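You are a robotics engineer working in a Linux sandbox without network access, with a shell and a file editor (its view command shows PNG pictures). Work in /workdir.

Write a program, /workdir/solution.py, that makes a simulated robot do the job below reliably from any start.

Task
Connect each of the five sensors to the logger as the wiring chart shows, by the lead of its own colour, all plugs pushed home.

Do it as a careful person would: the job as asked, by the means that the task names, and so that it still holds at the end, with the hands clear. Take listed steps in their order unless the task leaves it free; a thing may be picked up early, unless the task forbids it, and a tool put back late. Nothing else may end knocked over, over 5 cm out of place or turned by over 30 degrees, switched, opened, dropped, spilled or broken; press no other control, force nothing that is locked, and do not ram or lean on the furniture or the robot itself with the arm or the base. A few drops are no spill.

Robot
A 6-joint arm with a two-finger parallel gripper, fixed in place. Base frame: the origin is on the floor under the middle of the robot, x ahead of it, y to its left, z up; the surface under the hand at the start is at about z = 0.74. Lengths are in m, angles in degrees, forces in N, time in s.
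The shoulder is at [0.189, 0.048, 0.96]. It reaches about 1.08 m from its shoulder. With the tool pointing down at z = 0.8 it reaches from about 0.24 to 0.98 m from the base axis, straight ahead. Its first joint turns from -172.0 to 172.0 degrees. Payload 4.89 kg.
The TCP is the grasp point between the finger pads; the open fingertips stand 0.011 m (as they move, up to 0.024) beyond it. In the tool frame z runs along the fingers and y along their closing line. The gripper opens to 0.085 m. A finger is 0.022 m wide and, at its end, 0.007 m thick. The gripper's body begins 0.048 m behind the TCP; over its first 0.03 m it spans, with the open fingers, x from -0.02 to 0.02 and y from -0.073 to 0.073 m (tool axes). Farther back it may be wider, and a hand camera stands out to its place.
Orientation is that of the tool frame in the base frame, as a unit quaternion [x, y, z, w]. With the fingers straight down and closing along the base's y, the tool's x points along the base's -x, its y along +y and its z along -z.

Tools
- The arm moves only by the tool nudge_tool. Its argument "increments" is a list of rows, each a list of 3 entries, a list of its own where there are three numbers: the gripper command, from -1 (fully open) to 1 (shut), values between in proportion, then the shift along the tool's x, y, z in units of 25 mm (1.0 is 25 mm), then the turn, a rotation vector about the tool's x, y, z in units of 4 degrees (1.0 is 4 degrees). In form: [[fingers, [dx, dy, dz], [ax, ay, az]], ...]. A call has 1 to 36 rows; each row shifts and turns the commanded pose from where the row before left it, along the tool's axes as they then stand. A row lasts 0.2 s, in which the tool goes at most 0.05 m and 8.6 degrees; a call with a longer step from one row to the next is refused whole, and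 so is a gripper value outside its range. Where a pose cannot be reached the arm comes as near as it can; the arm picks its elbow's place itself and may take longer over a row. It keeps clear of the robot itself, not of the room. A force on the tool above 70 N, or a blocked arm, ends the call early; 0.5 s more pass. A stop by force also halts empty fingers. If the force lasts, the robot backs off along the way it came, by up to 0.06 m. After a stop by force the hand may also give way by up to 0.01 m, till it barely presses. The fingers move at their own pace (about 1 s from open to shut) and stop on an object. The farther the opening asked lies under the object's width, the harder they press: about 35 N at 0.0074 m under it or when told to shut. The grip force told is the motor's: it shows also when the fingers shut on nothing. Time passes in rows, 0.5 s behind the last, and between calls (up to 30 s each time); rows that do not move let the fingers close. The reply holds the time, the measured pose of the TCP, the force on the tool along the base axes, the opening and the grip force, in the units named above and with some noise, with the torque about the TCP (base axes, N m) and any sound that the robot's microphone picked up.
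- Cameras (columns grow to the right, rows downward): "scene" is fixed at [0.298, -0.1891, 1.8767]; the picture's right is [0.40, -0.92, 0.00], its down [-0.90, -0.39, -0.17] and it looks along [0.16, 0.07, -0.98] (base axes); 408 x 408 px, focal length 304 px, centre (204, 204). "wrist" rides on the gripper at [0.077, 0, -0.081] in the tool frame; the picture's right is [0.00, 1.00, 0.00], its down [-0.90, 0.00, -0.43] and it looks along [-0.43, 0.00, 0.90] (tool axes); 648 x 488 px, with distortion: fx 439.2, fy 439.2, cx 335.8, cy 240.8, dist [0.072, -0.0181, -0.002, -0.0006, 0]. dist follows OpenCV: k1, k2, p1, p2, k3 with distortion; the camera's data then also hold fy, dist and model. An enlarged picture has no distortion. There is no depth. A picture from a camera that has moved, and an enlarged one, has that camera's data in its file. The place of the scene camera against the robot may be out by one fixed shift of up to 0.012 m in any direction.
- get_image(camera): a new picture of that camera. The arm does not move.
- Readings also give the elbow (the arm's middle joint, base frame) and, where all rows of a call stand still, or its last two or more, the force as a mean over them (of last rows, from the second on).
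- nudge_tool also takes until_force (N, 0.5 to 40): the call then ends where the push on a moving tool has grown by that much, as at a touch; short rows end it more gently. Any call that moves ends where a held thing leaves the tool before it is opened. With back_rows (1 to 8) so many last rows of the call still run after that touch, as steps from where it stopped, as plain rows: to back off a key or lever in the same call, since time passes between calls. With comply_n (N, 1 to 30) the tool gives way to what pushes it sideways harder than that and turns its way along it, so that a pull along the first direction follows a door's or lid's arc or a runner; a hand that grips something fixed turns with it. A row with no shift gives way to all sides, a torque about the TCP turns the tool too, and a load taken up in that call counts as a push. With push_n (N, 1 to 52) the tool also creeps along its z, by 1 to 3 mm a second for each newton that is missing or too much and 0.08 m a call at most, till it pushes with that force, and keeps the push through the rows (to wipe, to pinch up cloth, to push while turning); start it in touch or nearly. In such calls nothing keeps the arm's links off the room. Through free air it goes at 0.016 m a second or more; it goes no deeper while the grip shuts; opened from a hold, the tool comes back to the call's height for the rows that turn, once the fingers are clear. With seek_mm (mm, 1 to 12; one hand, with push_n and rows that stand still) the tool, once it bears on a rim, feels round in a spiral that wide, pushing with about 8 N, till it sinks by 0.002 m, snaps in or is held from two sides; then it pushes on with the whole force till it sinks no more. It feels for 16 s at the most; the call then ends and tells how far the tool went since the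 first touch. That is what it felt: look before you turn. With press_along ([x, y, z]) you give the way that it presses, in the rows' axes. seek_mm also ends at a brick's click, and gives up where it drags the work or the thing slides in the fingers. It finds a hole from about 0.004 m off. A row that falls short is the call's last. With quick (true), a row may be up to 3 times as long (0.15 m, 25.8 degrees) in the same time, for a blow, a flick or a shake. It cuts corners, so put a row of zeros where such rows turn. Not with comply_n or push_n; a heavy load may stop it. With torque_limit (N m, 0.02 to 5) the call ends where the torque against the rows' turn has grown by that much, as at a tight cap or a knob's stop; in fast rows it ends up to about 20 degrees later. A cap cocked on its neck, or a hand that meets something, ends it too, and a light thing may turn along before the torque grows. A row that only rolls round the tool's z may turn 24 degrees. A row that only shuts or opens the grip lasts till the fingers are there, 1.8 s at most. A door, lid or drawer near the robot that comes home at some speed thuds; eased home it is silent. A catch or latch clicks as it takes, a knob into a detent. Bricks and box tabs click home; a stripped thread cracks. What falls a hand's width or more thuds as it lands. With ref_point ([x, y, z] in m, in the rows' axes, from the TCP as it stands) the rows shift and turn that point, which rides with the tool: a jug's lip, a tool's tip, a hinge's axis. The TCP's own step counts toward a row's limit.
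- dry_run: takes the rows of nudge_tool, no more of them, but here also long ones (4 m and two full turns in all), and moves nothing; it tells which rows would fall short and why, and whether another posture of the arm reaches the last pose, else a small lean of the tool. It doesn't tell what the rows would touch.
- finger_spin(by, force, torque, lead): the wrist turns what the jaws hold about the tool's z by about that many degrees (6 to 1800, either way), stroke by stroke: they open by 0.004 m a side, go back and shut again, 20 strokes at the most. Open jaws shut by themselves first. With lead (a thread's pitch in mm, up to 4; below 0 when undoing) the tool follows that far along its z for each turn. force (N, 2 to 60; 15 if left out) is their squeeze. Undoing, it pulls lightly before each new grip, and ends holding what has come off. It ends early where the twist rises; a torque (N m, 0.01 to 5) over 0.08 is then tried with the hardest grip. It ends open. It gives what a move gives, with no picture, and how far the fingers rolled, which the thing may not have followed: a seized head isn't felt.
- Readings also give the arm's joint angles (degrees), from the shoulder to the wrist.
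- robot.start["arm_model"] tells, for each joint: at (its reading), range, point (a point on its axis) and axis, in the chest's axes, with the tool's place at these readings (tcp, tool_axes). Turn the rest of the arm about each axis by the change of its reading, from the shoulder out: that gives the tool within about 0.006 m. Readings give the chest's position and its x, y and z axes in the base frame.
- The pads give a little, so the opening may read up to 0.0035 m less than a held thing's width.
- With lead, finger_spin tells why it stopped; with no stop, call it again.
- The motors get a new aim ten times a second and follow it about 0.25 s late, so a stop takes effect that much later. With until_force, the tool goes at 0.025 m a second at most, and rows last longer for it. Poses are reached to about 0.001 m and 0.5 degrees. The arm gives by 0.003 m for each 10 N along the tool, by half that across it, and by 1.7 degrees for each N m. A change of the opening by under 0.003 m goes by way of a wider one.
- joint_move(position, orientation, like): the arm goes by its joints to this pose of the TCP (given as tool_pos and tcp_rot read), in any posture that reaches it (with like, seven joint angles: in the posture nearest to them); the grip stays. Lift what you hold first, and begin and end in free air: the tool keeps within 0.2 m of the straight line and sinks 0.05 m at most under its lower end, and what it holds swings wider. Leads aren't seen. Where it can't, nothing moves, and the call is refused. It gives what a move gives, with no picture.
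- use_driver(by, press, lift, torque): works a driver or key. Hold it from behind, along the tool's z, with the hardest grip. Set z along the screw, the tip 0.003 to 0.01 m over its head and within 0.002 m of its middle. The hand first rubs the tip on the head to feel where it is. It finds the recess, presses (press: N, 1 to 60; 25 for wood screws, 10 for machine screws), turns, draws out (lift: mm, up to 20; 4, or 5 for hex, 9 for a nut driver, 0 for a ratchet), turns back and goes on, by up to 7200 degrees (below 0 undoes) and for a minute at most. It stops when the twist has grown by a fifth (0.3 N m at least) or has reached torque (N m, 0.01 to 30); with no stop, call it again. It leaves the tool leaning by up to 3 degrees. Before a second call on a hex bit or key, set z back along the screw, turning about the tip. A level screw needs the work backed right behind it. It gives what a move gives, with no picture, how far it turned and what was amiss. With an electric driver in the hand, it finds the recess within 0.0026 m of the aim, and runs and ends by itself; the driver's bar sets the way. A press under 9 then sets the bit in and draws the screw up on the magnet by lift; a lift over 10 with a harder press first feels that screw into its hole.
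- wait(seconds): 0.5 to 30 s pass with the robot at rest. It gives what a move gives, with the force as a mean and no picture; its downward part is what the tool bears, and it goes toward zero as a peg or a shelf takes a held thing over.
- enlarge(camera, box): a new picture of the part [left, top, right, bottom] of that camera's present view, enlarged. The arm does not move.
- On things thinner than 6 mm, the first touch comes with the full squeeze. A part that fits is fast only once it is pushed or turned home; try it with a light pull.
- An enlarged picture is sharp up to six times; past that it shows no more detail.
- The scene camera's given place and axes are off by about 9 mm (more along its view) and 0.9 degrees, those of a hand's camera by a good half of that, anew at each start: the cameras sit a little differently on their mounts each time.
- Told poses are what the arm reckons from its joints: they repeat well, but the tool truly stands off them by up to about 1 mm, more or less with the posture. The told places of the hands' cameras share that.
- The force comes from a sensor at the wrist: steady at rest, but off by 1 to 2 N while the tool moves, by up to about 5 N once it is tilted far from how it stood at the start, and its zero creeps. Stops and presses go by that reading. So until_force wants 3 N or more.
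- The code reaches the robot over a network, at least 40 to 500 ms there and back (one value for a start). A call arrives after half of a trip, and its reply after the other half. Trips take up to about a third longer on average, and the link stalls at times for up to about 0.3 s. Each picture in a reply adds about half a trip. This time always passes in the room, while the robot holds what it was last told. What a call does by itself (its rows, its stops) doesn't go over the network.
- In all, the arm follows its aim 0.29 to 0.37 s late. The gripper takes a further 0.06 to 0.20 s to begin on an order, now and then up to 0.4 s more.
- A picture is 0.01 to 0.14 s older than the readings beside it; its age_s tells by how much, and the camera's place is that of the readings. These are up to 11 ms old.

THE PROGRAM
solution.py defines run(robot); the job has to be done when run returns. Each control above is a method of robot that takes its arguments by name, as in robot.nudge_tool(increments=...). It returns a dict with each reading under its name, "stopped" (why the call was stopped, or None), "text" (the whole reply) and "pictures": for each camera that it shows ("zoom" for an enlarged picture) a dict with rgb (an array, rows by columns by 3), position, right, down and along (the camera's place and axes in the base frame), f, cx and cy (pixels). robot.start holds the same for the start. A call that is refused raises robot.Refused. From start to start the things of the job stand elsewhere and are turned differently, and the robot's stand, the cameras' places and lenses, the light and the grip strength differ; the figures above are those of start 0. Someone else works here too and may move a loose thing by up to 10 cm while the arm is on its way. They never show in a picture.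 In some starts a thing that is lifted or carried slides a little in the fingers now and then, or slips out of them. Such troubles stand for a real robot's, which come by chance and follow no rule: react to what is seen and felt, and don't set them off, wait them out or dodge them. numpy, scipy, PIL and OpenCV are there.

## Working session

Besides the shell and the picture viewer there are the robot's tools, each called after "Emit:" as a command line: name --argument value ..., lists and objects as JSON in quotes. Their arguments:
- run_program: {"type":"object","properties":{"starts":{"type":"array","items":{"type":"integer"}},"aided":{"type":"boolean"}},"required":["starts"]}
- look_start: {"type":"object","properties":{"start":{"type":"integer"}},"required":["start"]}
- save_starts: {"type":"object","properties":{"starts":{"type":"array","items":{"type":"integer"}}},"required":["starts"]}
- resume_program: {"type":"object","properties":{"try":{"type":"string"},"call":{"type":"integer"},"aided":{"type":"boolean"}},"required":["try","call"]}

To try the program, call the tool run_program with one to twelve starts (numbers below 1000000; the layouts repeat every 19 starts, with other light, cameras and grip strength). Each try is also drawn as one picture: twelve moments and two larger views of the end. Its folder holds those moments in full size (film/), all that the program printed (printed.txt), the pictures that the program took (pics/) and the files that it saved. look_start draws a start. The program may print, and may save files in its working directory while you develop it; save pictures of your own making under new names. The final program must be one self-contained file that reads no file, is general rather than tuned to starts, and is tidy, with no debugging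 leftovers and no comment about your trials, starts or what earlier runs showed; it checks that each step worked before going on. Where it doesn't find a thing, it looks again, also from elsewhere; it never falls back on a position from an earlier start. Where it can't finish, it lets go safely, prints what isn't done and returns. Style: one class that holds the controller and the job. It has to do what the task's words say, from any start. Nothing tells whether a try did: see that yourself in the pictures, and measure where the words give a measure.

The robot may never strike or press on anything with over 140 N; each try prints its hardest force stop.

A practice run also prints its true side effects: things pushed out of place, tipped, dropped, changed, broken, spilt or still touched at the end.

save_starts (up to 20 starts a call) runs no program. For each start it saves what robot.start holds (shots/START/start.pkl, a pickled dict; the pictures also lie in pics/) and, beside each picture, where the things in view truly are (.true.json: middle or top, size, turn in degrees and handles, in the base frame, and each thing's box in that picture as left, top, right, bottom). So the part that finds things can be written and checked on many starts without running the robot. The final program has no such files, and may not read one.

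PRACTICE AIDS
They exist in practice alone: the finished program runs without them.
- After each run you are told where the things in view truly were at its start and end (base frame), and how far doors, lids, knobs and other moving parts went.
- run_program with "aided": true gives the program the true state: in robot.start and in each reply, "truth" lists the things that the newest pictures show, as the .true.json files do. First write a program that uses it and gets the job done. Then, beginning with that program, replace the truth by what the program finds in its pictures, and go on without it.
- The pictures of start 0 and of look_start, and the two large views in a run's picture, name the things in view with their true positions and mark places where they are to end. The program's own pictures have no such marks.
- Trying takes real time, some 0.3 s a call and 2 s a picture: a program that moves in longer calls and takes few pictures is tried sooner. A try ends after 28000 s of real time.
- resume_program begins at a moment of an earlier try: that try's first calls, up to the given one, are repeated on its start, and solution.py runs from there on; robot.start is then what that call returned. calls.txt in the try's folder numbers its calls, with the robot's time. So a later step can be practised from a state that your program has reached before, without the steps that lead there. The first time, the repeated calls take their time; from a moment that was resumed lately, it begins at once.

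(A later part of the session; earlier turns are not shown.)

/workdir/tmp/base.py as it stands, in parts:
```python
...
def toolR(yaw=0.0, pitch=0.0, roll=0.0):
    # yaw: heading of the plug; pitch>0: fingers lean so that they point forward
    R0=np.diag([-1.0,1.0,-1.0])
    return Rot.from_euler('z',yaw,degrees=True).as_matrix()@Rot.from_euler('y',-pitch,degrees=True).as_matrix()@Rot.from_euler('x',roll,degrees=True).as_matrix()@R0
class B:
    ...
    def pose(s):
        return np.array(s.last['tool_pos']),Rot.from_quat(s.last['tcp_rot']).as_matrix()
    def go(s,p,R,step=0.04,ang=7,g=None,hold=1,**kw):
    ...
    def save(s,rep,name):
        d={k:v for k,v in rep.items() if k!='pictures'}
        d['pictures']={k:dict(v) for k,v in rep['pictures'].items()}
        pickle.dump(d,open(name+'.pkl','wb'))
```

```bash
cd /workdir; cat > tmp/m.py <<'E'
import sys,cv2,numpy as np
def mont(ims,cols,name,scale=1.0):
    if scale!=1: ims=[cv2.resize(i,None,fx=scale,fy=scale,interpolation=cv2.INTER_AREA if scale<1 else cv2.INTER_CUBIC) for i in ims]
    h=max(i.shape[0] for i in ims); w=max(i.shape[1] for i in ims)
    rows=(len(ims)+cols-1)//cols
    M=np.zeros((rows*h,cols*w,3),np.uint8)
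    for k,i in enumerate(ims):
        M[k//cols*h:k//cols*h+i.shape[0],k%cols*w:k%cols*w+i.shape[1]]=i
    cv2.imwrite(name,M)
if __name__=='__main__':
    cols=int(sys.argv[1]); sc=float(sys.argv[2])
    ims=[]
    for f in sys.argv[3:]:
        im=cv2.imread(f); cv2.putText(im,f.split('/')[-1][:-4],(5,20),0,0.6/min(sc,1)*0.8,(0,255,255),2 if sc<0.7 else 1); ims.append(im)
    mont(ims,cols,'tmp/m.jpg',sc)
E
python3 tmp/m.py 3 1 runs/003_start0/pics/{005,007,012,015}_zoom.png runs/003_start0/pics/{016,021}_wrist.png
```

```text
(no output)
```

View /workdir/tmp/m.jpg

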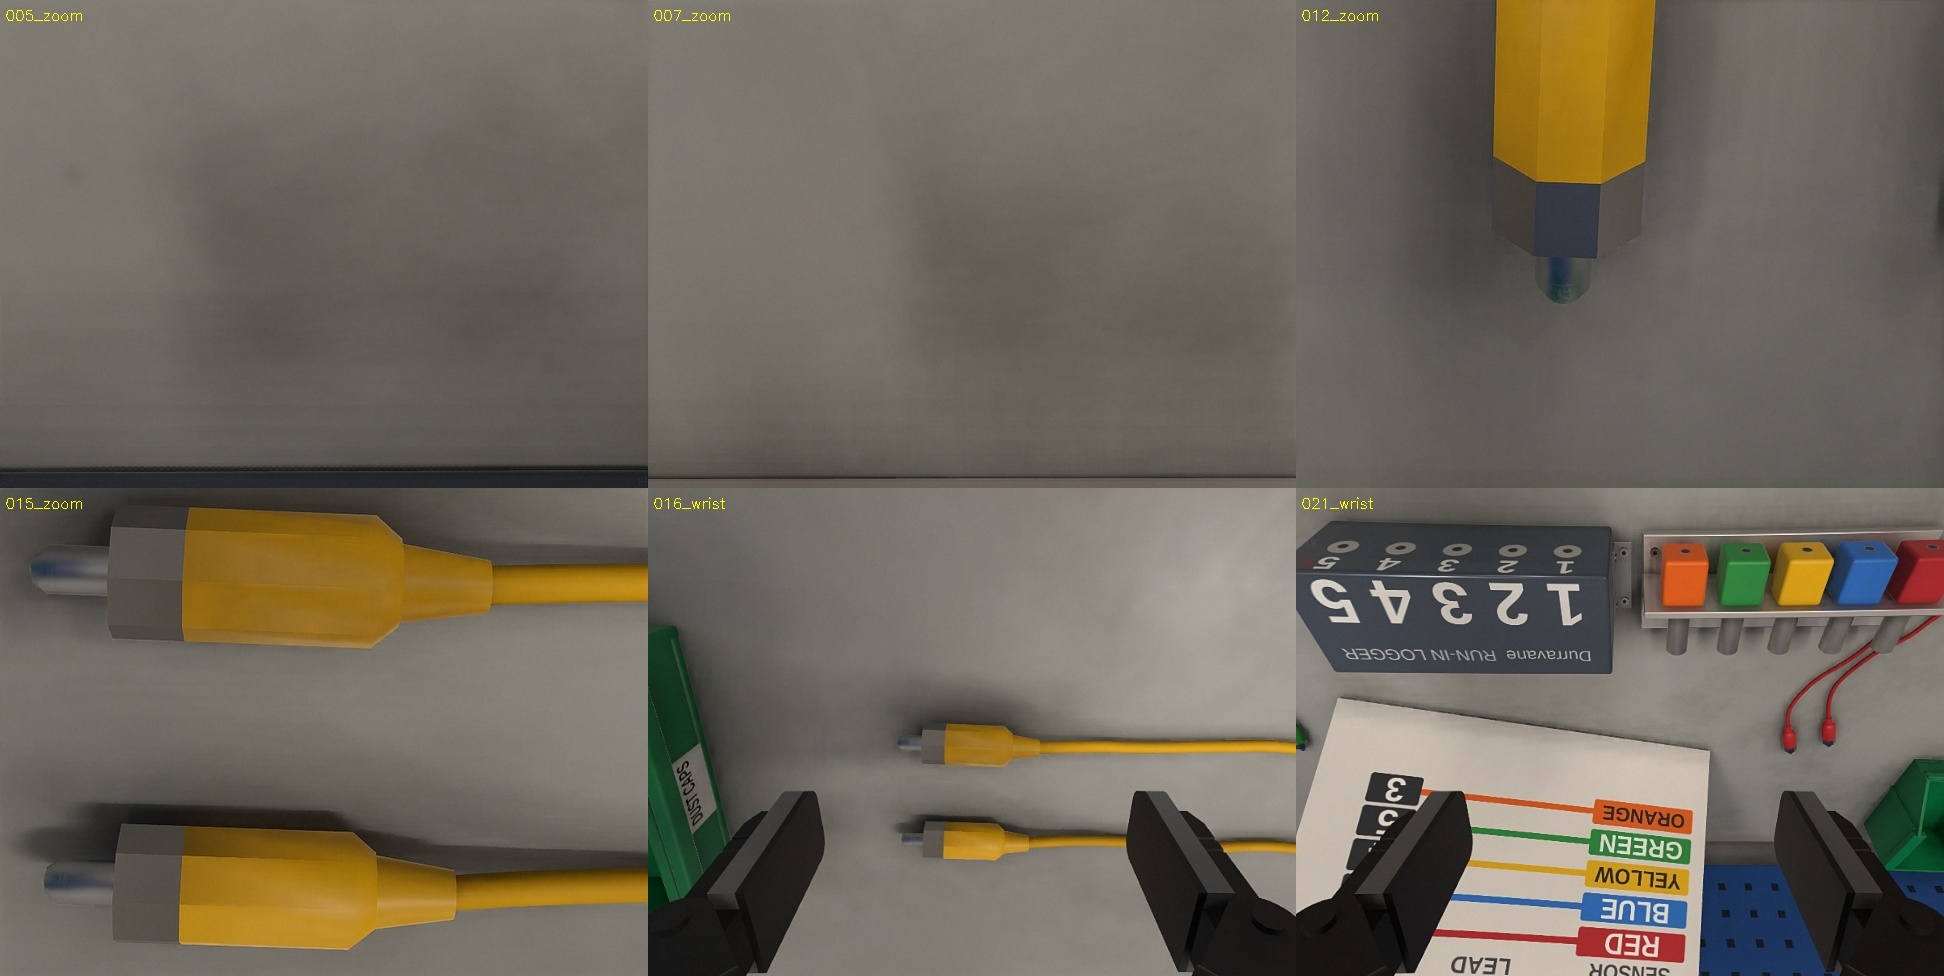

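```bash
cd /workdir; cat tmp/base.py > solution.py; cat >> solution.py <<'E'
def run(robot):
    b=B(robot)
    k=[0]
    def shot(boxes=()):
        r=robot.get_image(camera='wrist'); r2=dict(b.last); r2['pictures']=r['pictures']; b.save(r2,'v%02d'%k[0]); k[0]+=1
        for bx in boxes:
            r=robot.enlarge(camera='wrist',box=bx); r2['pictures']=r['pictures']; b.save(r2,'v%02d'%k[0]); k[0]+=1
    b.go([0.45,-0.14,1.0],toolR(0,0),hold=3); shot()
    b.go([0.44,-0.23,0.86],toolR(0,30),hold=3); shot()
    b.go([0.46,-0.23,0.79],toolR(0,45),hold=3); shot([[230,200,440,360]])
    b.go([0.46,-0.02,0.79],toolR(0,45),hold=3); shot([[230,200,440,360]])
    b.go([0.44,-0.02,0.86],toolR(0,30),hold=3); shot()
    b.go([0.5,-0.02,0.95],toolR(0,0),hold=3)
    b.go([0.62,-0.02,0.95],toolR(0,-20),hold=3); shot()
    b.go([0.62,-0.23,0.95],toolR(0,-20),hold=3); shot()
    b.go([0.56,0.15,0.95],toolR(-90,0),hold=3)
    b.go([0.56,0.17,0.83],toolR(-90,30),hold=3); shot()
    b.go([0.56,0.15,1.0],toolR(-90,0),hold=3)
    b.go([0.55,-0.2,1.05],toolR(0,30),hold=3); shot()
    b.go([0.55,-0.2,1.15],toolR(0,10),hold=3); shot()
E
```

```text
(no output)
```

Emit:
run_program --starts '[0]'

```text
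start 0: the program ran to its end; ended at 34 s after 25 calls; force stops 0; side effects: none; picture: runs/004_start0/film.png
truly, at the start (base frame, m): red lead middle [0.649, 0.148, 0.743]; red plug middle [0.772, 0.134, 0.747], turned -72.0 degrees; red plug middle [0.786, 0.092, 0.747], turned -72.0 degrees; blue lead middle [0.521, -0.459, 0.744]; blue plug middle [0.666, -0.487, 0.748], turned -117.0 degrees; blue plug middle [0.655, -0.522, 0.747], turned -111.0 degrees; yellow lead middle [0.587, 0.328, 0.743]; yellow plug middle [0.735, 0.344, 0.747], turned -93.0 degrees; yellow plug middle [0.733, 0.3, 0.747], turned -93.0 degrees; green lead middle [0.63, -0.486, 0.743]; green plug middle [0.778, -0.482, 0.747], turned -100.0 degrees; green plug middle [0.773, -0.526, 0.747], turned -97.0 degrees; orange lead middle [0.411, -0.36, 0.743]; orange plug middle [0.556, -0.384, 0.747], turned -107.0 degrees; orange plug middle [0.549, -0.404, 0.747], turned -99.0 degrees
truly, at the end (base frame, m): red lead middle [0.649, 0.148, 0.743]; red plug middle [0.772, 0.134, 0.747], turned -72.0 degrees; red plug middle [0.786, 0.092, 0.747], turned -72.0 degrees; blue lead middle [0.521, -0.459, 0.744]; blue plug middle [0.666, -0.487, 0.748], turned -117.0 degrees; blue plug middle [0.655, -0.522, 0.747], turned -111.0 degrees; yellow lead middle [0.587, 0.328, 0.743]; yellow plug middle [0.735, 0.344, 0.747], turned -93.0 degrees; yellow plug middle [0.733, 0.3, 0.747], turned -93.0 degrees; green lead middle [0.63, -0.486, 0.743]; green plug middle [0.778, -0.482, 0.747], turned -100.0 degrees; green plug middle [0.773, -0.526, 0.747], turned -97.0 degrees; orange lead middle [0.411, -0.36, 0.743]; orange plug middle [0.556, -0.384, 0.747],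 turned -107.0 degrees; orange plug middle [0.549, -0.404, 0.747], turned -99.0 degrees; wiring chart middle [0.859, -0.225, 0.873], turned -102.0 degrees
go [ 0.45 -0.14  1.  ] -> [0.4496, -0.1404, 1.0001] [-0.5, -0.5, -0.2] None 2.8 [] 1.9
go [ 0.44 -0.23  0.86] -> [0.4405, -0.2298, 0.86] [-0.2, 0.3, 0.2] None 5.3 [] 1.53
go [ 0.46 -0.23  0.79] -> [0.4597, -0.2307, 0.7902] [0.3, 0.9, 0.0] None 7.3 [] 1.39
go [ 0.46 -0.02  0.79] -> [0.4596, -0.1412, 0.7906] [0.0, 0.3, -0.4] None 9.0 [] 0.86
go [ 0.44 -0.02  0.86] -> [0.4599, -0.1399, 0.7906] [0.2, 0.2, -0.4] None 10.3 [] 0.78
go [ 0.5  -0.02  0.95] -> [0.4998, -0.0197, 0.9503] [-0.2, -0.8, 0.1] None 13.2 [] 2.01
go [ 0.62 -0.02  0.95] -> [0.62, -0.0194, 0.9491] [-0.8, -0.8, -0.2] None 15.4 [] 1.52
go [ 0.62 -0.23  0.95] -> [0.62, -0.2307, 0.9509] [-0.2, -0.1, -0.1] None 18.1 [] 1.74
go [0.56 0.15 0.95] -> [0.5597, 0.1502, 0.9491] [-0.1, -0.8, 0.2] None 22.6 [] 3.01
go [0.56 0.17 0.83] -> [0.5606, 0.1702, 0.8296] [-0.1, 0.1, -0.7] None 25.0 [] 2.12
go [0.56 0.15 1.  ] -> [0.5597, 0.1504, 0.9998] [-0.3, -0.5, -0.7] None 27.5 [] 1.61
go [ 0.55 -0.2   1.05] -> [0.5492, -0.2004, 1.0506] [-0.4, 0.8, 0.0] None 31.6 [] 2.68
go [ 0.55 -0.2   1.15] -> [0.5499, -0.1999, 1.1498] [-0.6, -0.2, -0.3] None 33.8 [] 1.4
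```

```bash
cd /workdir; ls runs/004_start0/pics | tr '\n' ' '; python3 tmp/m.py 3 1 $(ls runs/004_start0/pics/*.png | tail -n +3)
```

```text
000_scene.json 000_scene.png 000_wrist.json 000_wrist.png 002_wrist.json 002_wrist.png 005_wrist.json 005_wrist.png 007_wrist.json 007_wrist.png 008_zoom.json 008_zoom.png 010_wrist.json 010_wrist.png 011_zoom.json 011_zoom.png 013_wrist.json 013_wrist.png 018_wrist.json 018_wrist.png 020_wrist.json 020_wrist.png 024_wrist.json 024_wrist.png 028_wrist.json 028_wrist.png 030_wrist.json 030_wrist.png 
```

View /workdir/tmp/m.jpg

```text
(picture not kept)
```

```bash
cd /workdir; cat > tmp/geo.py <<'E'
import numpy as np, cv2, pickle, json
def load(run,name):
    d=json.load(open(f'{run}/pics/{name}.json')); d['rgb']=cv2.imread(f'{run}/pics/{name}.png')[...,::-1].copy(); return d
def K(p): return np.array([[p['f'],0,p['cx']],[0,p.get('fy',p['f']),p['cy']],[0,0,1.]])
def ray(p,uv):
    n=cv2.undistortPoints(np.array([[uv]],float),K(p),np.array(p.get('dist',[0,0,0,0,0]),float))[0,0]
    d=n[0]*np.array(p['right'])+n[1]*np.array(p['down'])+np.array(p['along']); return np.array(p['position']),d/np.linalg.norm(d)
def tri(rays):
    A=sum(np.eye(3)-np.outer(d,d) for o,d in rays); b=sum((np.eye(3)-np.outer(d,d))@o for o,d in rays)
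    X=np.linalg.solve(A,b); return X,[round(1000*np.linalg.norm(np.cross(X-o,d)),2) for o,d in rays]
def onz(p,uv,z):
    o,d=ray(p,uv); return o+d*(z-o[2])/d[2]
def onx(p,uv,x):
    o,d=ray(p,uv); return o+d*(x-o[0])/d[0]
E
cat > tmp/t1.py <<'E'
from geo import *
np.set_printoptions(precision=4,suppress=True)
R='runs/004_start0'
P={n:load(R,n+'_wrist') for n in ['002','005','007','010','018','020','024']}
def dark(p,uv,r=9):
    g=p['rgb'].astype(float).mean(2); u,v=map(int,uv); w=g[v-r:v+r+1,u-r:u+r+1]
    m=w<(w.min()+np.median(w))/2; n,l=cv2.connectedComponents(m.astype(np.uint8)); yy,xx=np.unravel_index(np.argmin(w+3*np.hypot(*np.mgrid[-r:r+1,-r:r+1])),w.shape)
    y,x=np.nonzero(l==l[yy,xx]); return (x.mean()+u-r,y.mean()+v-r),len(x)
s=1944/1924
def c(x,y): return ((x*s)%648,(y*s)%488)
obs={5:[('002',c(120,263)),('005',c(833,286))],4:[('002',c(172,263)),('005',c(907,286)),('007',c(1535,363)),('010',c(681,849))],
3:[('002',c(223,263)),('005',c(980,286)),('007',c(1627,363))],2:[('002',c(274,263)),('005',c(1054,287)),('007',c(1719,363)),('010',c(870,846))],1:[('002',c(324,263)),('005',c(1128,287)),('010',c(962,845))],
'g':[('002',c(496,263)),('010',c(1270,848))]}
for k,o in obs.items():
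    D=[dark(P[n],uv,4 if n=='002' else 11) for n,uv in o]
    print(k,tri([ray(P[n],d[0]) for (n,uv),d in zip(o,D)]),[d[1] for d in D])
for n in [(443,263),(496,263),(549,263),(605,263)]:
    print(onz(P['002'],dark(P['002'],c(*n),4)[0],0.785))
print('logger top front corner',tri([ray(P['002'],c(367,289)),ray(P['020'],c(1833,1088)),ray(P['010'],c(1036,938)),ray(P['018'],c(786,1087))]))
print('logger top back corner',tri([ray(P['002'],c(363,377)),ray(P['020'],c(1826,1244)),ray(P['018'],c(793,1244))]))
print('logger top front corner2',tri([ray(P['002'],c(54,288)),ray(P['020'],c(1417,1088))]))
print('logger foot',onz(P['005'],c(797,217),0.74),onz(P['005'],c(1163,220),0.74),onz(P['010'],c(1027,742),0.74))
print('plate top corner logger side',tri([ray(P['002'],c(386,322)),ray(P['018'],c(850,1160)),ray(P['024'],c(352,1893))]))
print('plate top corner far side',tri([ray(P['018'],c(1269,1160)),ray(P['024'],c(382,1768))]))
print('red top front corner',tri([ray(P['018'],c(1240,1093)),ray(P['024'],c(272,1762))]))
print('red top back corner',tri([ray(P['018'],c(1238,1154)),ray(P['024'],c(362,1765))]))
print('red bottom front corner',onx(P['024'],c(278,1697),0.555))
print('base',[onz(P['024'],c(*q),0.744) for q in [(290,1622),(497,1622)]],onz(P['002'],c(389,246),0.744))
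print('barrel',tri([ray(P['018'],c(1192,1238)),ray(P['024'],c(492,1745))]))
E
cd tmp; sed -i "s#runs/004#../runs/004#" t1.py; python3 t1.py
```

```text
5 (array([ 0.5355, -0.3041,  0.7837]), [np.float64(0.24), np.float64(0.24)]) [28, 106]
4 (array([ 0.538 , -0.265 ,  0.7818]), [np.float64(1.6), np.float64(0.92), np.float64(0.1), np.float64(2.07)]) [25, 103, 189, 204]
3 (array([ 0.5368, -0.2265,  0.7823]), [np.float64(0.4), np.float64(0.71), np.float64(0.37)]) [24, 105, 191]
2 (array([ 0.538 , -0.187 ,  0.7817]), [np.float64(1.12), np.float64(1.03), np.float64(0.86), np.float64(1.64)]) [23, 103, 190, 191]
1 (array([ 0.5377, -0.1477,  0.7818]), [np.float64(0.92), np.float64(1.47), np.float64(0.83)]) [23, 107, 185]
g (array([ 0.5381, -0.0182,  0.7818]), [np.float64(2.19), np.float64(2.19)]) [5, 190]
[ 0.5349 -0.0558  0.785 ]
[ 0.5353 -0.0176  0.785 ]
[0.5355 0.0245 0.785 ]
[0.5355 0.067  0.785 ]
logger top front corner (array([ 0.5374, -0.117 ,  0.8173]), [np.float64(1.56), np.float64(0.57), np.float64(1.29), np.float64(0.82)])
logger top back corner (array([ 0.6193, -0.1169,  0.8186]), [np.float64(0.03), np.float64(0.05), np.float64(0.07)])
logger top front corner2 (array([ 0.5367, -0.3341,  0.818 ]), [np.float64(0.27), np.float64(0.27)])
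logger foot [ 0.534  -0.3316  0.74  ] [ 0.536  -0.1214  0.74  ] [ 0.5263 -0.1189  0.74  ]
plate top corner logger side (array([ 0.5766, -0.0948,  0.8001]), [np.float64(5.14), np.float64(4.9), np.float64(0.4)])
plate top corner far side (array([0.5759, 0.1447, 0.8031]), [np.float64(0.77), np.float64(0.77)])
red top front corner (array([0.5379, 0.1313, 0.7949]), [np.float64(0.61), np.float64(0.61)])
red top back corner (array([0.5714, 0.1318, 0.7963]), [np.float64(0.19), np.float64(0.19)])
red bottom front corner [0.555  0.2424 0.8397]
base [array([0.5438, 0.1506, 0.744 ]), array([0.6247, 0.1505, 0.744 ])] [ 0.5414 -0.0918  0.744 ]
barrel (array([0.6242, 0.1171, 0.7803]), [np.float64(1.19), np.float64(1.19)])
```

```bash
cd /workdir; cat tmp/base.py > solution.py; cat >> solution.py <<'E'
def run(robot):
    b=B(robot)
    def shot(cam='wrist',boxes=(),full=True):
        if full: robot.get_image(camera=cam)
        for bx in boxes: robot.enlarge(camera=cam,box=bx)
    def tr(c):
        for t in b.last['truth']:
            if t['name']==c+' plug': print('   ',t['centre'],t['yaw'],t['tilt'])
    def grip(g):
        b.g=g; b.last=robot.nudge_tool(increments=[[g,[0,0,0],[0,0,0]]]); print('grip',b.last['opening'],b.last['gripper_force'],b.last['force'],b.last['tool_pos'],b.last['time_s'])
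    R=toolR(-3,0)
    b.go([0.5,0.1,1.0],R,g=0.3)
    b.go([0.729,0.300,0.85],R,hold=2); shot()
    b.go([0.729,0.300,0.775],R,hold=2); shot(boxes=[[256,240,416,360]])
    r=b.go([0.729,0.300,0.755],R,step=0.002,hold=0,until_force=4); print(r['text'])
    p,_=b.pose()
    b.go(p+[0,0,0.002],R,hold=2)
    grip(1.0); shot(boxes=[[256,230,416,350]])
    b.go([0.729,0.300,0.83],R,step=0.02,hold=2); shot(boxes=[[256,230,416,350]]); tr('yellow')
    b.go([0.47,0.25,0.85],toolR(0,0),step=0.025,hold=0); 
    b.go([0.46,0.0255,0.82],toolR(0,0),step=0.025,hold=2); shot(); shot('scene'); tr('yellow')
    b.go([0.495,0.0255,0.799],toolR(0,0),step=0.01,hold=2); shot(boxes=[[256,230,416,350]])
    for i in range(16):
        r=b.go([0.501+i*0.0015,0.0255,0.799],toolR(0,0),step=0.01,hold=2)
        print('      ',r['wrist_torque'],r.get('mean force'),[l for l in r['text'].split('\n') if 'sound' in l or 'heard' in l])
        if i in (3,9): shot(boxes=[[256,230,416,350]],full=False)
        if r['force'][0]<-30: break
    shot(boxes=[[256,230,416,350]])
    p,_=b.pose()
    for i in range(1,5):
        r=b.go(p-[0.001*i,0,0],toolR(0,0),hold=2)
    grip(0.4)
    b.go(b.pose()[0]+[0,0,0.05],toolR(0,0),hold=2); shot(boxes=[[256,200,416,320]]); tr('yellow')
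    b.go([0.5,-0.2,1.05],toolR(0,0),hold=2); shot('scene',boxes=[[60,60,260,260]])
E
```

```text
(no output)
```

Emit:
run_program --starts '[0]' --aided true

```text
start 0: the program ran to its end; ended at 53 s after 47 calls; force stops 0; side effects: none; picture: runs/005_start0/film.png
truly, at the start (base frame, m): red lead middle [0.649, 0.148, 0.743]; red plug middle [0.772, 0.134, 0.747], turned -72.0 degrees; red plug middle [0.786, 0.092, 0.747], turned -72.0 degrees; blue lead middle [0.521, -0.459, 0.744]; blue plug middle [0.666, -0.487, 0.748], turned -117.0 degrees; blue plug middle [0.655, -0.522, 0.747], turned -111.0 degrees; yellow lead middle [0.587, 0.328, 0.743]; yellow plug middle [0.735, 0.344, 0.747], turned -93.0 degrees; yellow plug middle [0.733, 0.3, 0.747], turned -93.0 degrees; green lead middle [0.63, -0.486, 0.743]; green plug middle [0.778, -0.482, 0.747], turned -100.0 degrees; green plug middle [0.773, -0.526, 0.747], turned -97.0 degrees; orange lead middle [0.411, -0.36, 0.743]; orange plug middle [0.556, -0.384, 0.747], turned -107.0 degrees; orange plug middle [0.549, -0.404, 0.747], turned -99.0 degrees
truly, at the end (base frame, m): red lead middle [0.649, 0.148, 0.743]; red plug middle [0.772, 0.134, 0.747], turned -72.0 degrees; red plug middle [0.786, 0.092, 0.747], turned -72.0 degrees; blue lead middle [0.521, -0.459, 0.744]; blue plug middle [0.666, -0.487, 0.748], turned -117.0 degrees; blue plug middle [0.655, -0.522, 0.747], turned -111.0 degrees; yellow lead middle [0.439, 0.189, 0.743]; yellow plug middle [0.595, 0.309, 0.747], turned -59.0 degrees; yellow plug middle [0.52, 0.02, 0.747], turned -133.0 degrees; green lead middle [0.63, -0.486, 0.743]; green plug middle [0.778, -0.482, 0.747], turned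 -100.0 degrees; green plug middle [0.773, -0.526, 0.747], turned -97.0 degrees; orange lead middle [0.411, -0.36, 0.743]; orange plug middle [0.556, -0.384, 0.747], turned -107.0 degrees; orange plug middle [0.549, -0.404, 0.747], turned -99.0 degrees; wiring chart middle [0.859, -0.225, 0.873], turned -102.0 degrees
e 19.5 [] 6.21
go [0.46   0.0255 0.82  ] -> [0.4602, 0.0254, 0.8207] [-0.4, 0.0, 0.4] None 22.7 [] 7.02
    [0.595, 0.309, 0.747] -59.0 90
    [0.464, 0.025, 0.802] -90.0 90
go [0.495  0.0255 0.799 ] -> [0.495, 0.0259, 0.799] [-0.5, 0.3, 0.0] None 25.1 [] 4.46
go [0.501  0.0255 0.799 ] -> [0.5009, 0.0255, 0.7988] [-1.0, -0.4, -0.2] None 26.7 [] 2.55
       [0.06, -0.14, -0.01] [-0.73, -0.32, -0.15] []
go [0.5025 0.0255 0.799 ] -> [0.5032, 0.0253, 0.7988] [-1.2, -0.1, 0.0] None 28.1 [] 2.18
       [0.01, -0.18, -0.01] [-0.95, -0.16, -0.14] []
go [0.504  0.0255 0.799 ] -> [0.504, 0.026, 0.7992] [-0.7, -0.7, -0.3] None 29.4 [] 2.94
       [0.1, -0.12, -0.01] [-0.73, -0.55, -0.17] []
go [0.5055 0.0255 0.799 ] -> [0.5052, 0.0254, 0.7993] [-0.5, -0.2, 0.1] None 30.8 [] 2.19
       [0.04, -0.1, -0.01] [-0.62, -0.29, 0.16] []
go [0.507  0.0255 0.799 ] -> [0.507, 0.0255, 0.7991] [-0.6, -0.3, -0.4] None 32.3 [] 2.62
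       [0.04, -0.08, -0.02] [-0.52, -0.23, -0.36] []
go [0.5085 0.0255 0.799 ] -> [0.5084, 0.0248, 0.7991] [-0.2, 0.0, -0.3] None 33.7 [] 2.21
       [0.01, -0.04, -0.01] [-0.22, -0.27, -0.17] []
go [0.51   0.0255 0.799 ] -> [0.5099, 0.0259, 0.7988] [-0.5, -0.5, -0.1] None 35.1 [] 3.12
       [0.1, -0.05, -0.01] [-0.83, -0.29, -0.2] []
go [0.5115 0.0255 0.799 ] -> [0.5101, 0.0257, 0.7986] [-4.3, 0.9, 0.9] None 36.5 [] 2.01
       [0.03, -0.08, 0.0] [-3.97, 0.72, 0.92] []
go [0.513  0.0255 0.799 ] -> [0.5103, 0.0257, 0.7987] [-12.5, -0.4, 1.4] None 37.8 [] 2.26
       [-0.01, 0.1, -0.03] [-12.06, -0.48, 1.34] []
go [0.5145 0.0255 0.799 ] -> [0.5105, 0.0253, 0.799] [-27.2, -0.7, 3.7] None 39.3 [] 2.43
       [-0.05, 0.19, -0.06] [-25.56, -0.74, 3.73] []
go [0.516  0.0255 0.799 ] -> [0.512, 0.0254, 0.7975] [-36.4, -1.2, 1.2] None 40.8 [] 2.43
       [0.07, 0.46, -0.04] [-36.07, -1.11, 1.62] []
go [0.511  0.0254 0.7975] -> [0.5118, 0.0256, 0.7971] [-34.6, -2.0, 2.2] None 42.4 [] 2.38
go [0.51   0.0254 0.7975] -> [0.5117, 0.0255, 0.7971] [-28.4, -0.2, -0.1] None 43.8 [] 2.22
go [0.509  0.0254 0.7975] -> [0.5115, 0.026, 0.7969] [-18.9, 1.5, -2.5] None 45.2 [] 2.37
go [0.508  0.0254 0.7975] -> [0.5116, 0.0253, 0.7982] [-10.7, 1.7, -3.7] None 46.6 [] 2.72
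grip 0.0255 0.1 [-0.4, -0.5, -0.2] [0.5114, 0.0254, 0.7982] 48.2
go [0.5114 0.0254 0.8482] -> [0.5146, 0.0242, 0.8511] [-0.5, -0.5, -0.5] None 49.7 [] 1.41
    [0.595, 0.309, 0.747] -59.0 90
    [0.52, 0.02, 0.747] -133.0 90
go [ 0.5  -0.2   1.05] -> [0.5014, -0.2007, 1.0488] [-0.6, -0.2, 0.1] None 52.8 [] 2.1
```

```bash
cd /workdir; head -32 runs/005_start0/printed.txt; ls runs/005_start0/pics/*.png | tr '\n' ' '; python3 tmp/m.py 4 0.72 $(ls runs/005_start0/pics/*.png | tail -n +4)
```

```text
go [0.5 0.1 1. ] -> [0.4995, 0.1, 0.9996] [0.0, -1.1, 0.1] None 3.5 [] 2.68
go [0.729 0.3   0.85 ] -> [0.7288, 0.3004, 0.8502] [-0.1, 0.1, 0.2] None 6.5 [] 2.16
go [0.729 0.3   0.775] -> [0.7286, 0.3, 0.7749] [0.1, -0.2, 0.5] None 8.3 [] 1.11
go [0.729 0.3   0.755] -> [0.7287, 0.3003, 0.7634] [-0.1, -0.9, 0.9] stopped in row 8: the force on the tool changed by as much as was asked; the commanded pose now lies on the row's line, as far along as the tool got 10.8 [] 1.61
time_s: 10.8
tool_pos: [0.7287, 0.3003, 0.7634]
tcp_rot: [0.028, 1.0, 0.0, 0.001]
force: [-0.1, -0.9, 0.9]
wrist_torque: [0.12, -0.03, -0.01]
opening: 0.0293
gripper_force: 0.1
joint angles: [13.7, 47.3, 0.0, 80.9, 128.3, 90.1, 16.8]
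elbow: [0.362, 0.081, 1.2479]
joints allow a turn about the tool's z of: [150.0, -190.0]
chest position: [-0.0001, 0.0001, 0.9599]
chest axes: [[1.0, 0.0, 0.0], [0.0, 1.0, 0.0], [0.0, 0.0, 1.0]]
stopped in row 8: the force on the tool changed by as much as was asked; the commanded pose now lies on the row's line, as far along as the tool got
go [0.7287 0.3003 0.7654] -> [0.7286, 0.3001, 0.7655] [0.0, -0.2, -0.2] None 12.2 [] 1.0
grip 0.0137 35.3 [-0.2, 0.0, -0.1] [0.7286, 0.3001, 0.7656] 13.8
go [0.729 0.3   0.83 ] -> [0.7292, 0.3002, 0.8296] [-0.3, 0.0, -0.7] None 16.0 [] 3.36
    [0.735, 0.344, 0.747] -93.0 90
    [0.733, 0.3, 0.811] -93.0 90
go [0.47 0.25 0.85] -> [0.4707, 0.2495, 0.8502] [0.6, 0.2, -0.5] None 19.5 [] 6.21
go [0.46   0.0255 0.82  ] -> [0.4602, 0.0254, 0.8207] [-0.4, 0.0, 0.4] None 22.7 [] 7.02
    [0.595, 0.309, 0.747] -59.0 90
    [0.464, 0.025, 0.802] -90.0 90
go [0.495  0.0255 0.799 ] -> [0.495, 0.0259, 0.799] [-0.5, 0.3, 0.0] None 25.1 [] 4.46
go [0.501  0.0255 0.799 ] -> [0.5009, 0.0255, 0.7988] [-1.0, -0.4, -0.2] None 26.7 [] 2.55
       [0.06, -0.14, -0.01] [-0.73, -0.32, -0.15] []
go [0.5025 0.0255 0.799 ] -> [0.5032, 0.0253, 0.7988] [-1.2, -0.1, 0.0] None 28.1 [] 2.18
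       [0.01, -0.18, -0.01] [-0.95, -0.16, -0.14] []
go [0.504  0.0255 0.799 ] -> [0.504, 0.026, 0.7992] [-0.7, -0.7, -0.3] None 29.4 [] 2.94
runs/005_start0/pics/000_scene.png runs/005_start0/pics/000_wrist.png runs/005_start0/pics/004_wrist.png runs/005_start0/pics/006_wrist.png runs/005_start0/pics/007_zoom.png runs/005_start0/pics/012_wrist.png runs/005_start0/pics/013_zoom.png runs/005_start0/pics/015_wrist.png runs/005_start0/pics/016_zoom.png runs/005_start0/pics/020_wrist.png runs/005_start0/pics/021_scene.png runs/005_start0/pics/023_wrist.png runs/005_start0/pics/024_zoom.png runs/005_start0/pics/030_zoom.png runs/005_start0/pics/039_zoom.png runs/005_start0/pics/041_wrist.png runs/005_start0/pics/042_zoom.png runs/005_start0/pics/050_wrist.png runs/005_start0/pics/051_zoom.png runs/005_start0/pics/054_scene.png runs/005_start0/pics/055_zoom.png 
```

View /workdir/tmp/m.jpg

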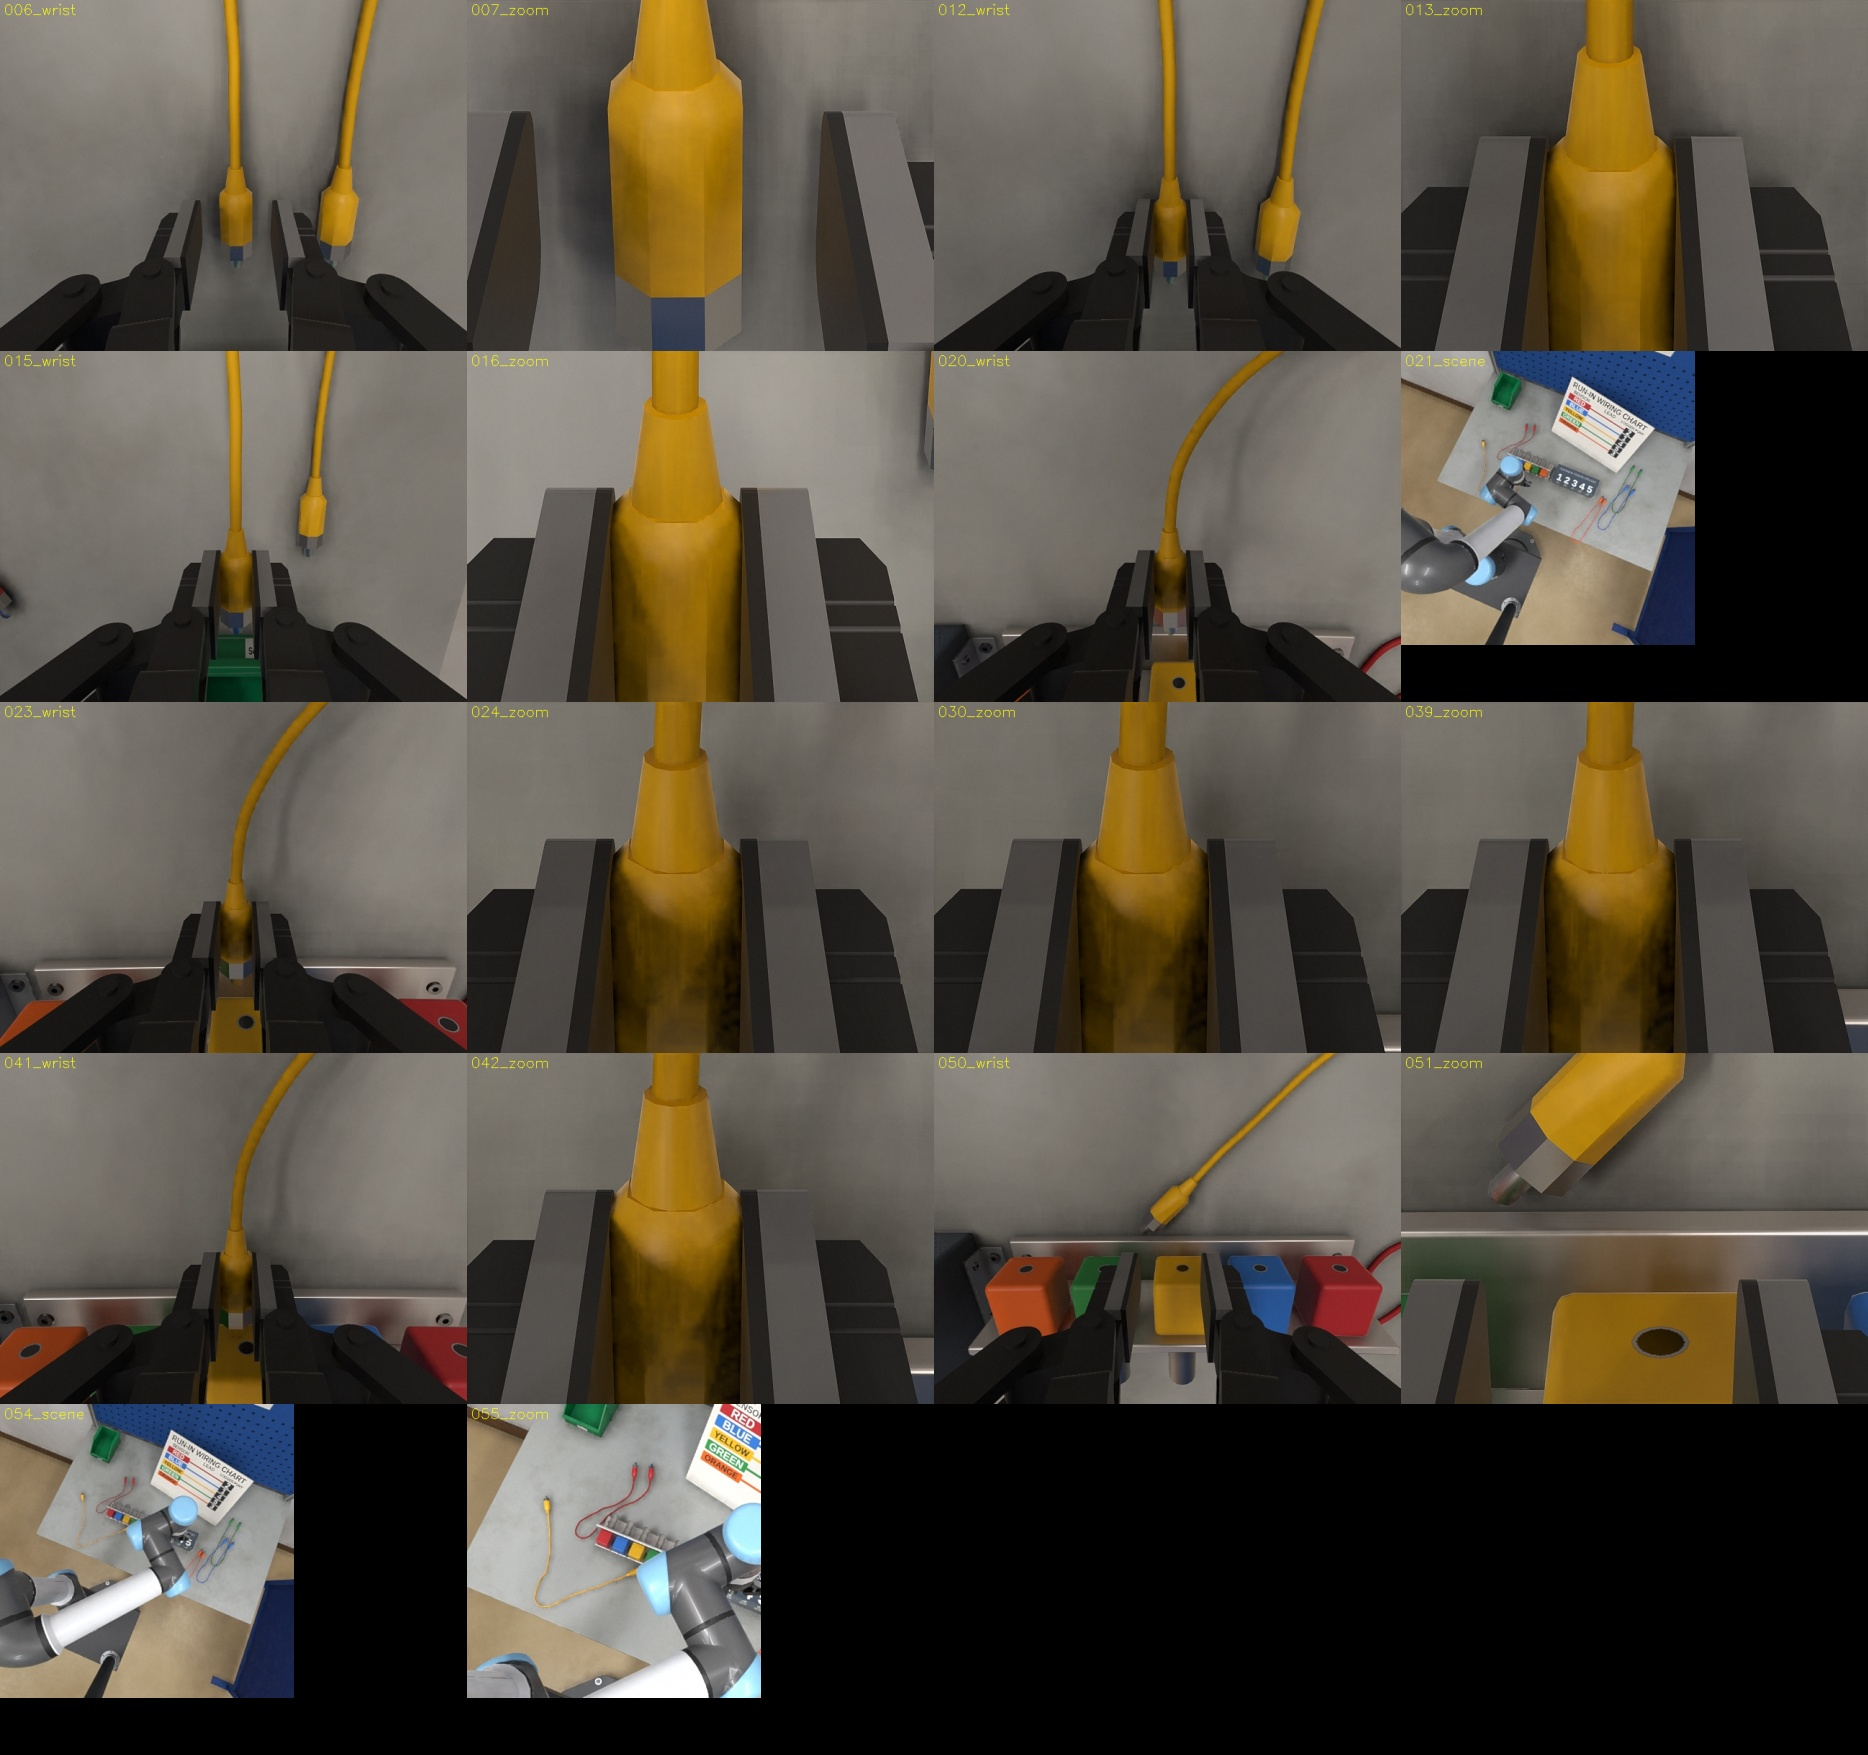

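```bash
cd /workdir
cat tmp/base.py > solution.py; cat >> solution.py <<'E'
def run(robot):
    b=B(robot)
    k=[0]
    def shot():
        r=robot.get_image(camera='wrist'); r2=dict(b.last); r2['pictures']=r['pictures']; r2['truth']=r.get('truth'); b.save(r2,'v%02d'%k[0]); k[0]+=1
    def pol(az,r,z): return [0.06+r*np.cos(np.radians(az)),r*np.sin(np.radians(az)),z]
    kw=dict(step=0.048,ang=8,hold=2)
    b.go([0.42,-0.15,1.15],toolR(0,0),**kw); shot()
    b.go([0.55,-0.2,1.12],toolR(0,20),**kw); shot()
    b.go(pol(25,0.45,1.15),toolR(10,-5),**kw); shot()
    b.go(pol(20,0.68,1.15),toolR(10,0),**kw); shot()
    b.go([0.72,-0.2,1.15],toolR(0,-10),**kw); shot()
    b.go(pol(-40,0.72,1.12),toolR(-40,0),**kw); shot()
    b.go(pol(-48,0.55,1.15),toolR(-30,-5),**kw); shot()
E
```

```text
(no output)
```

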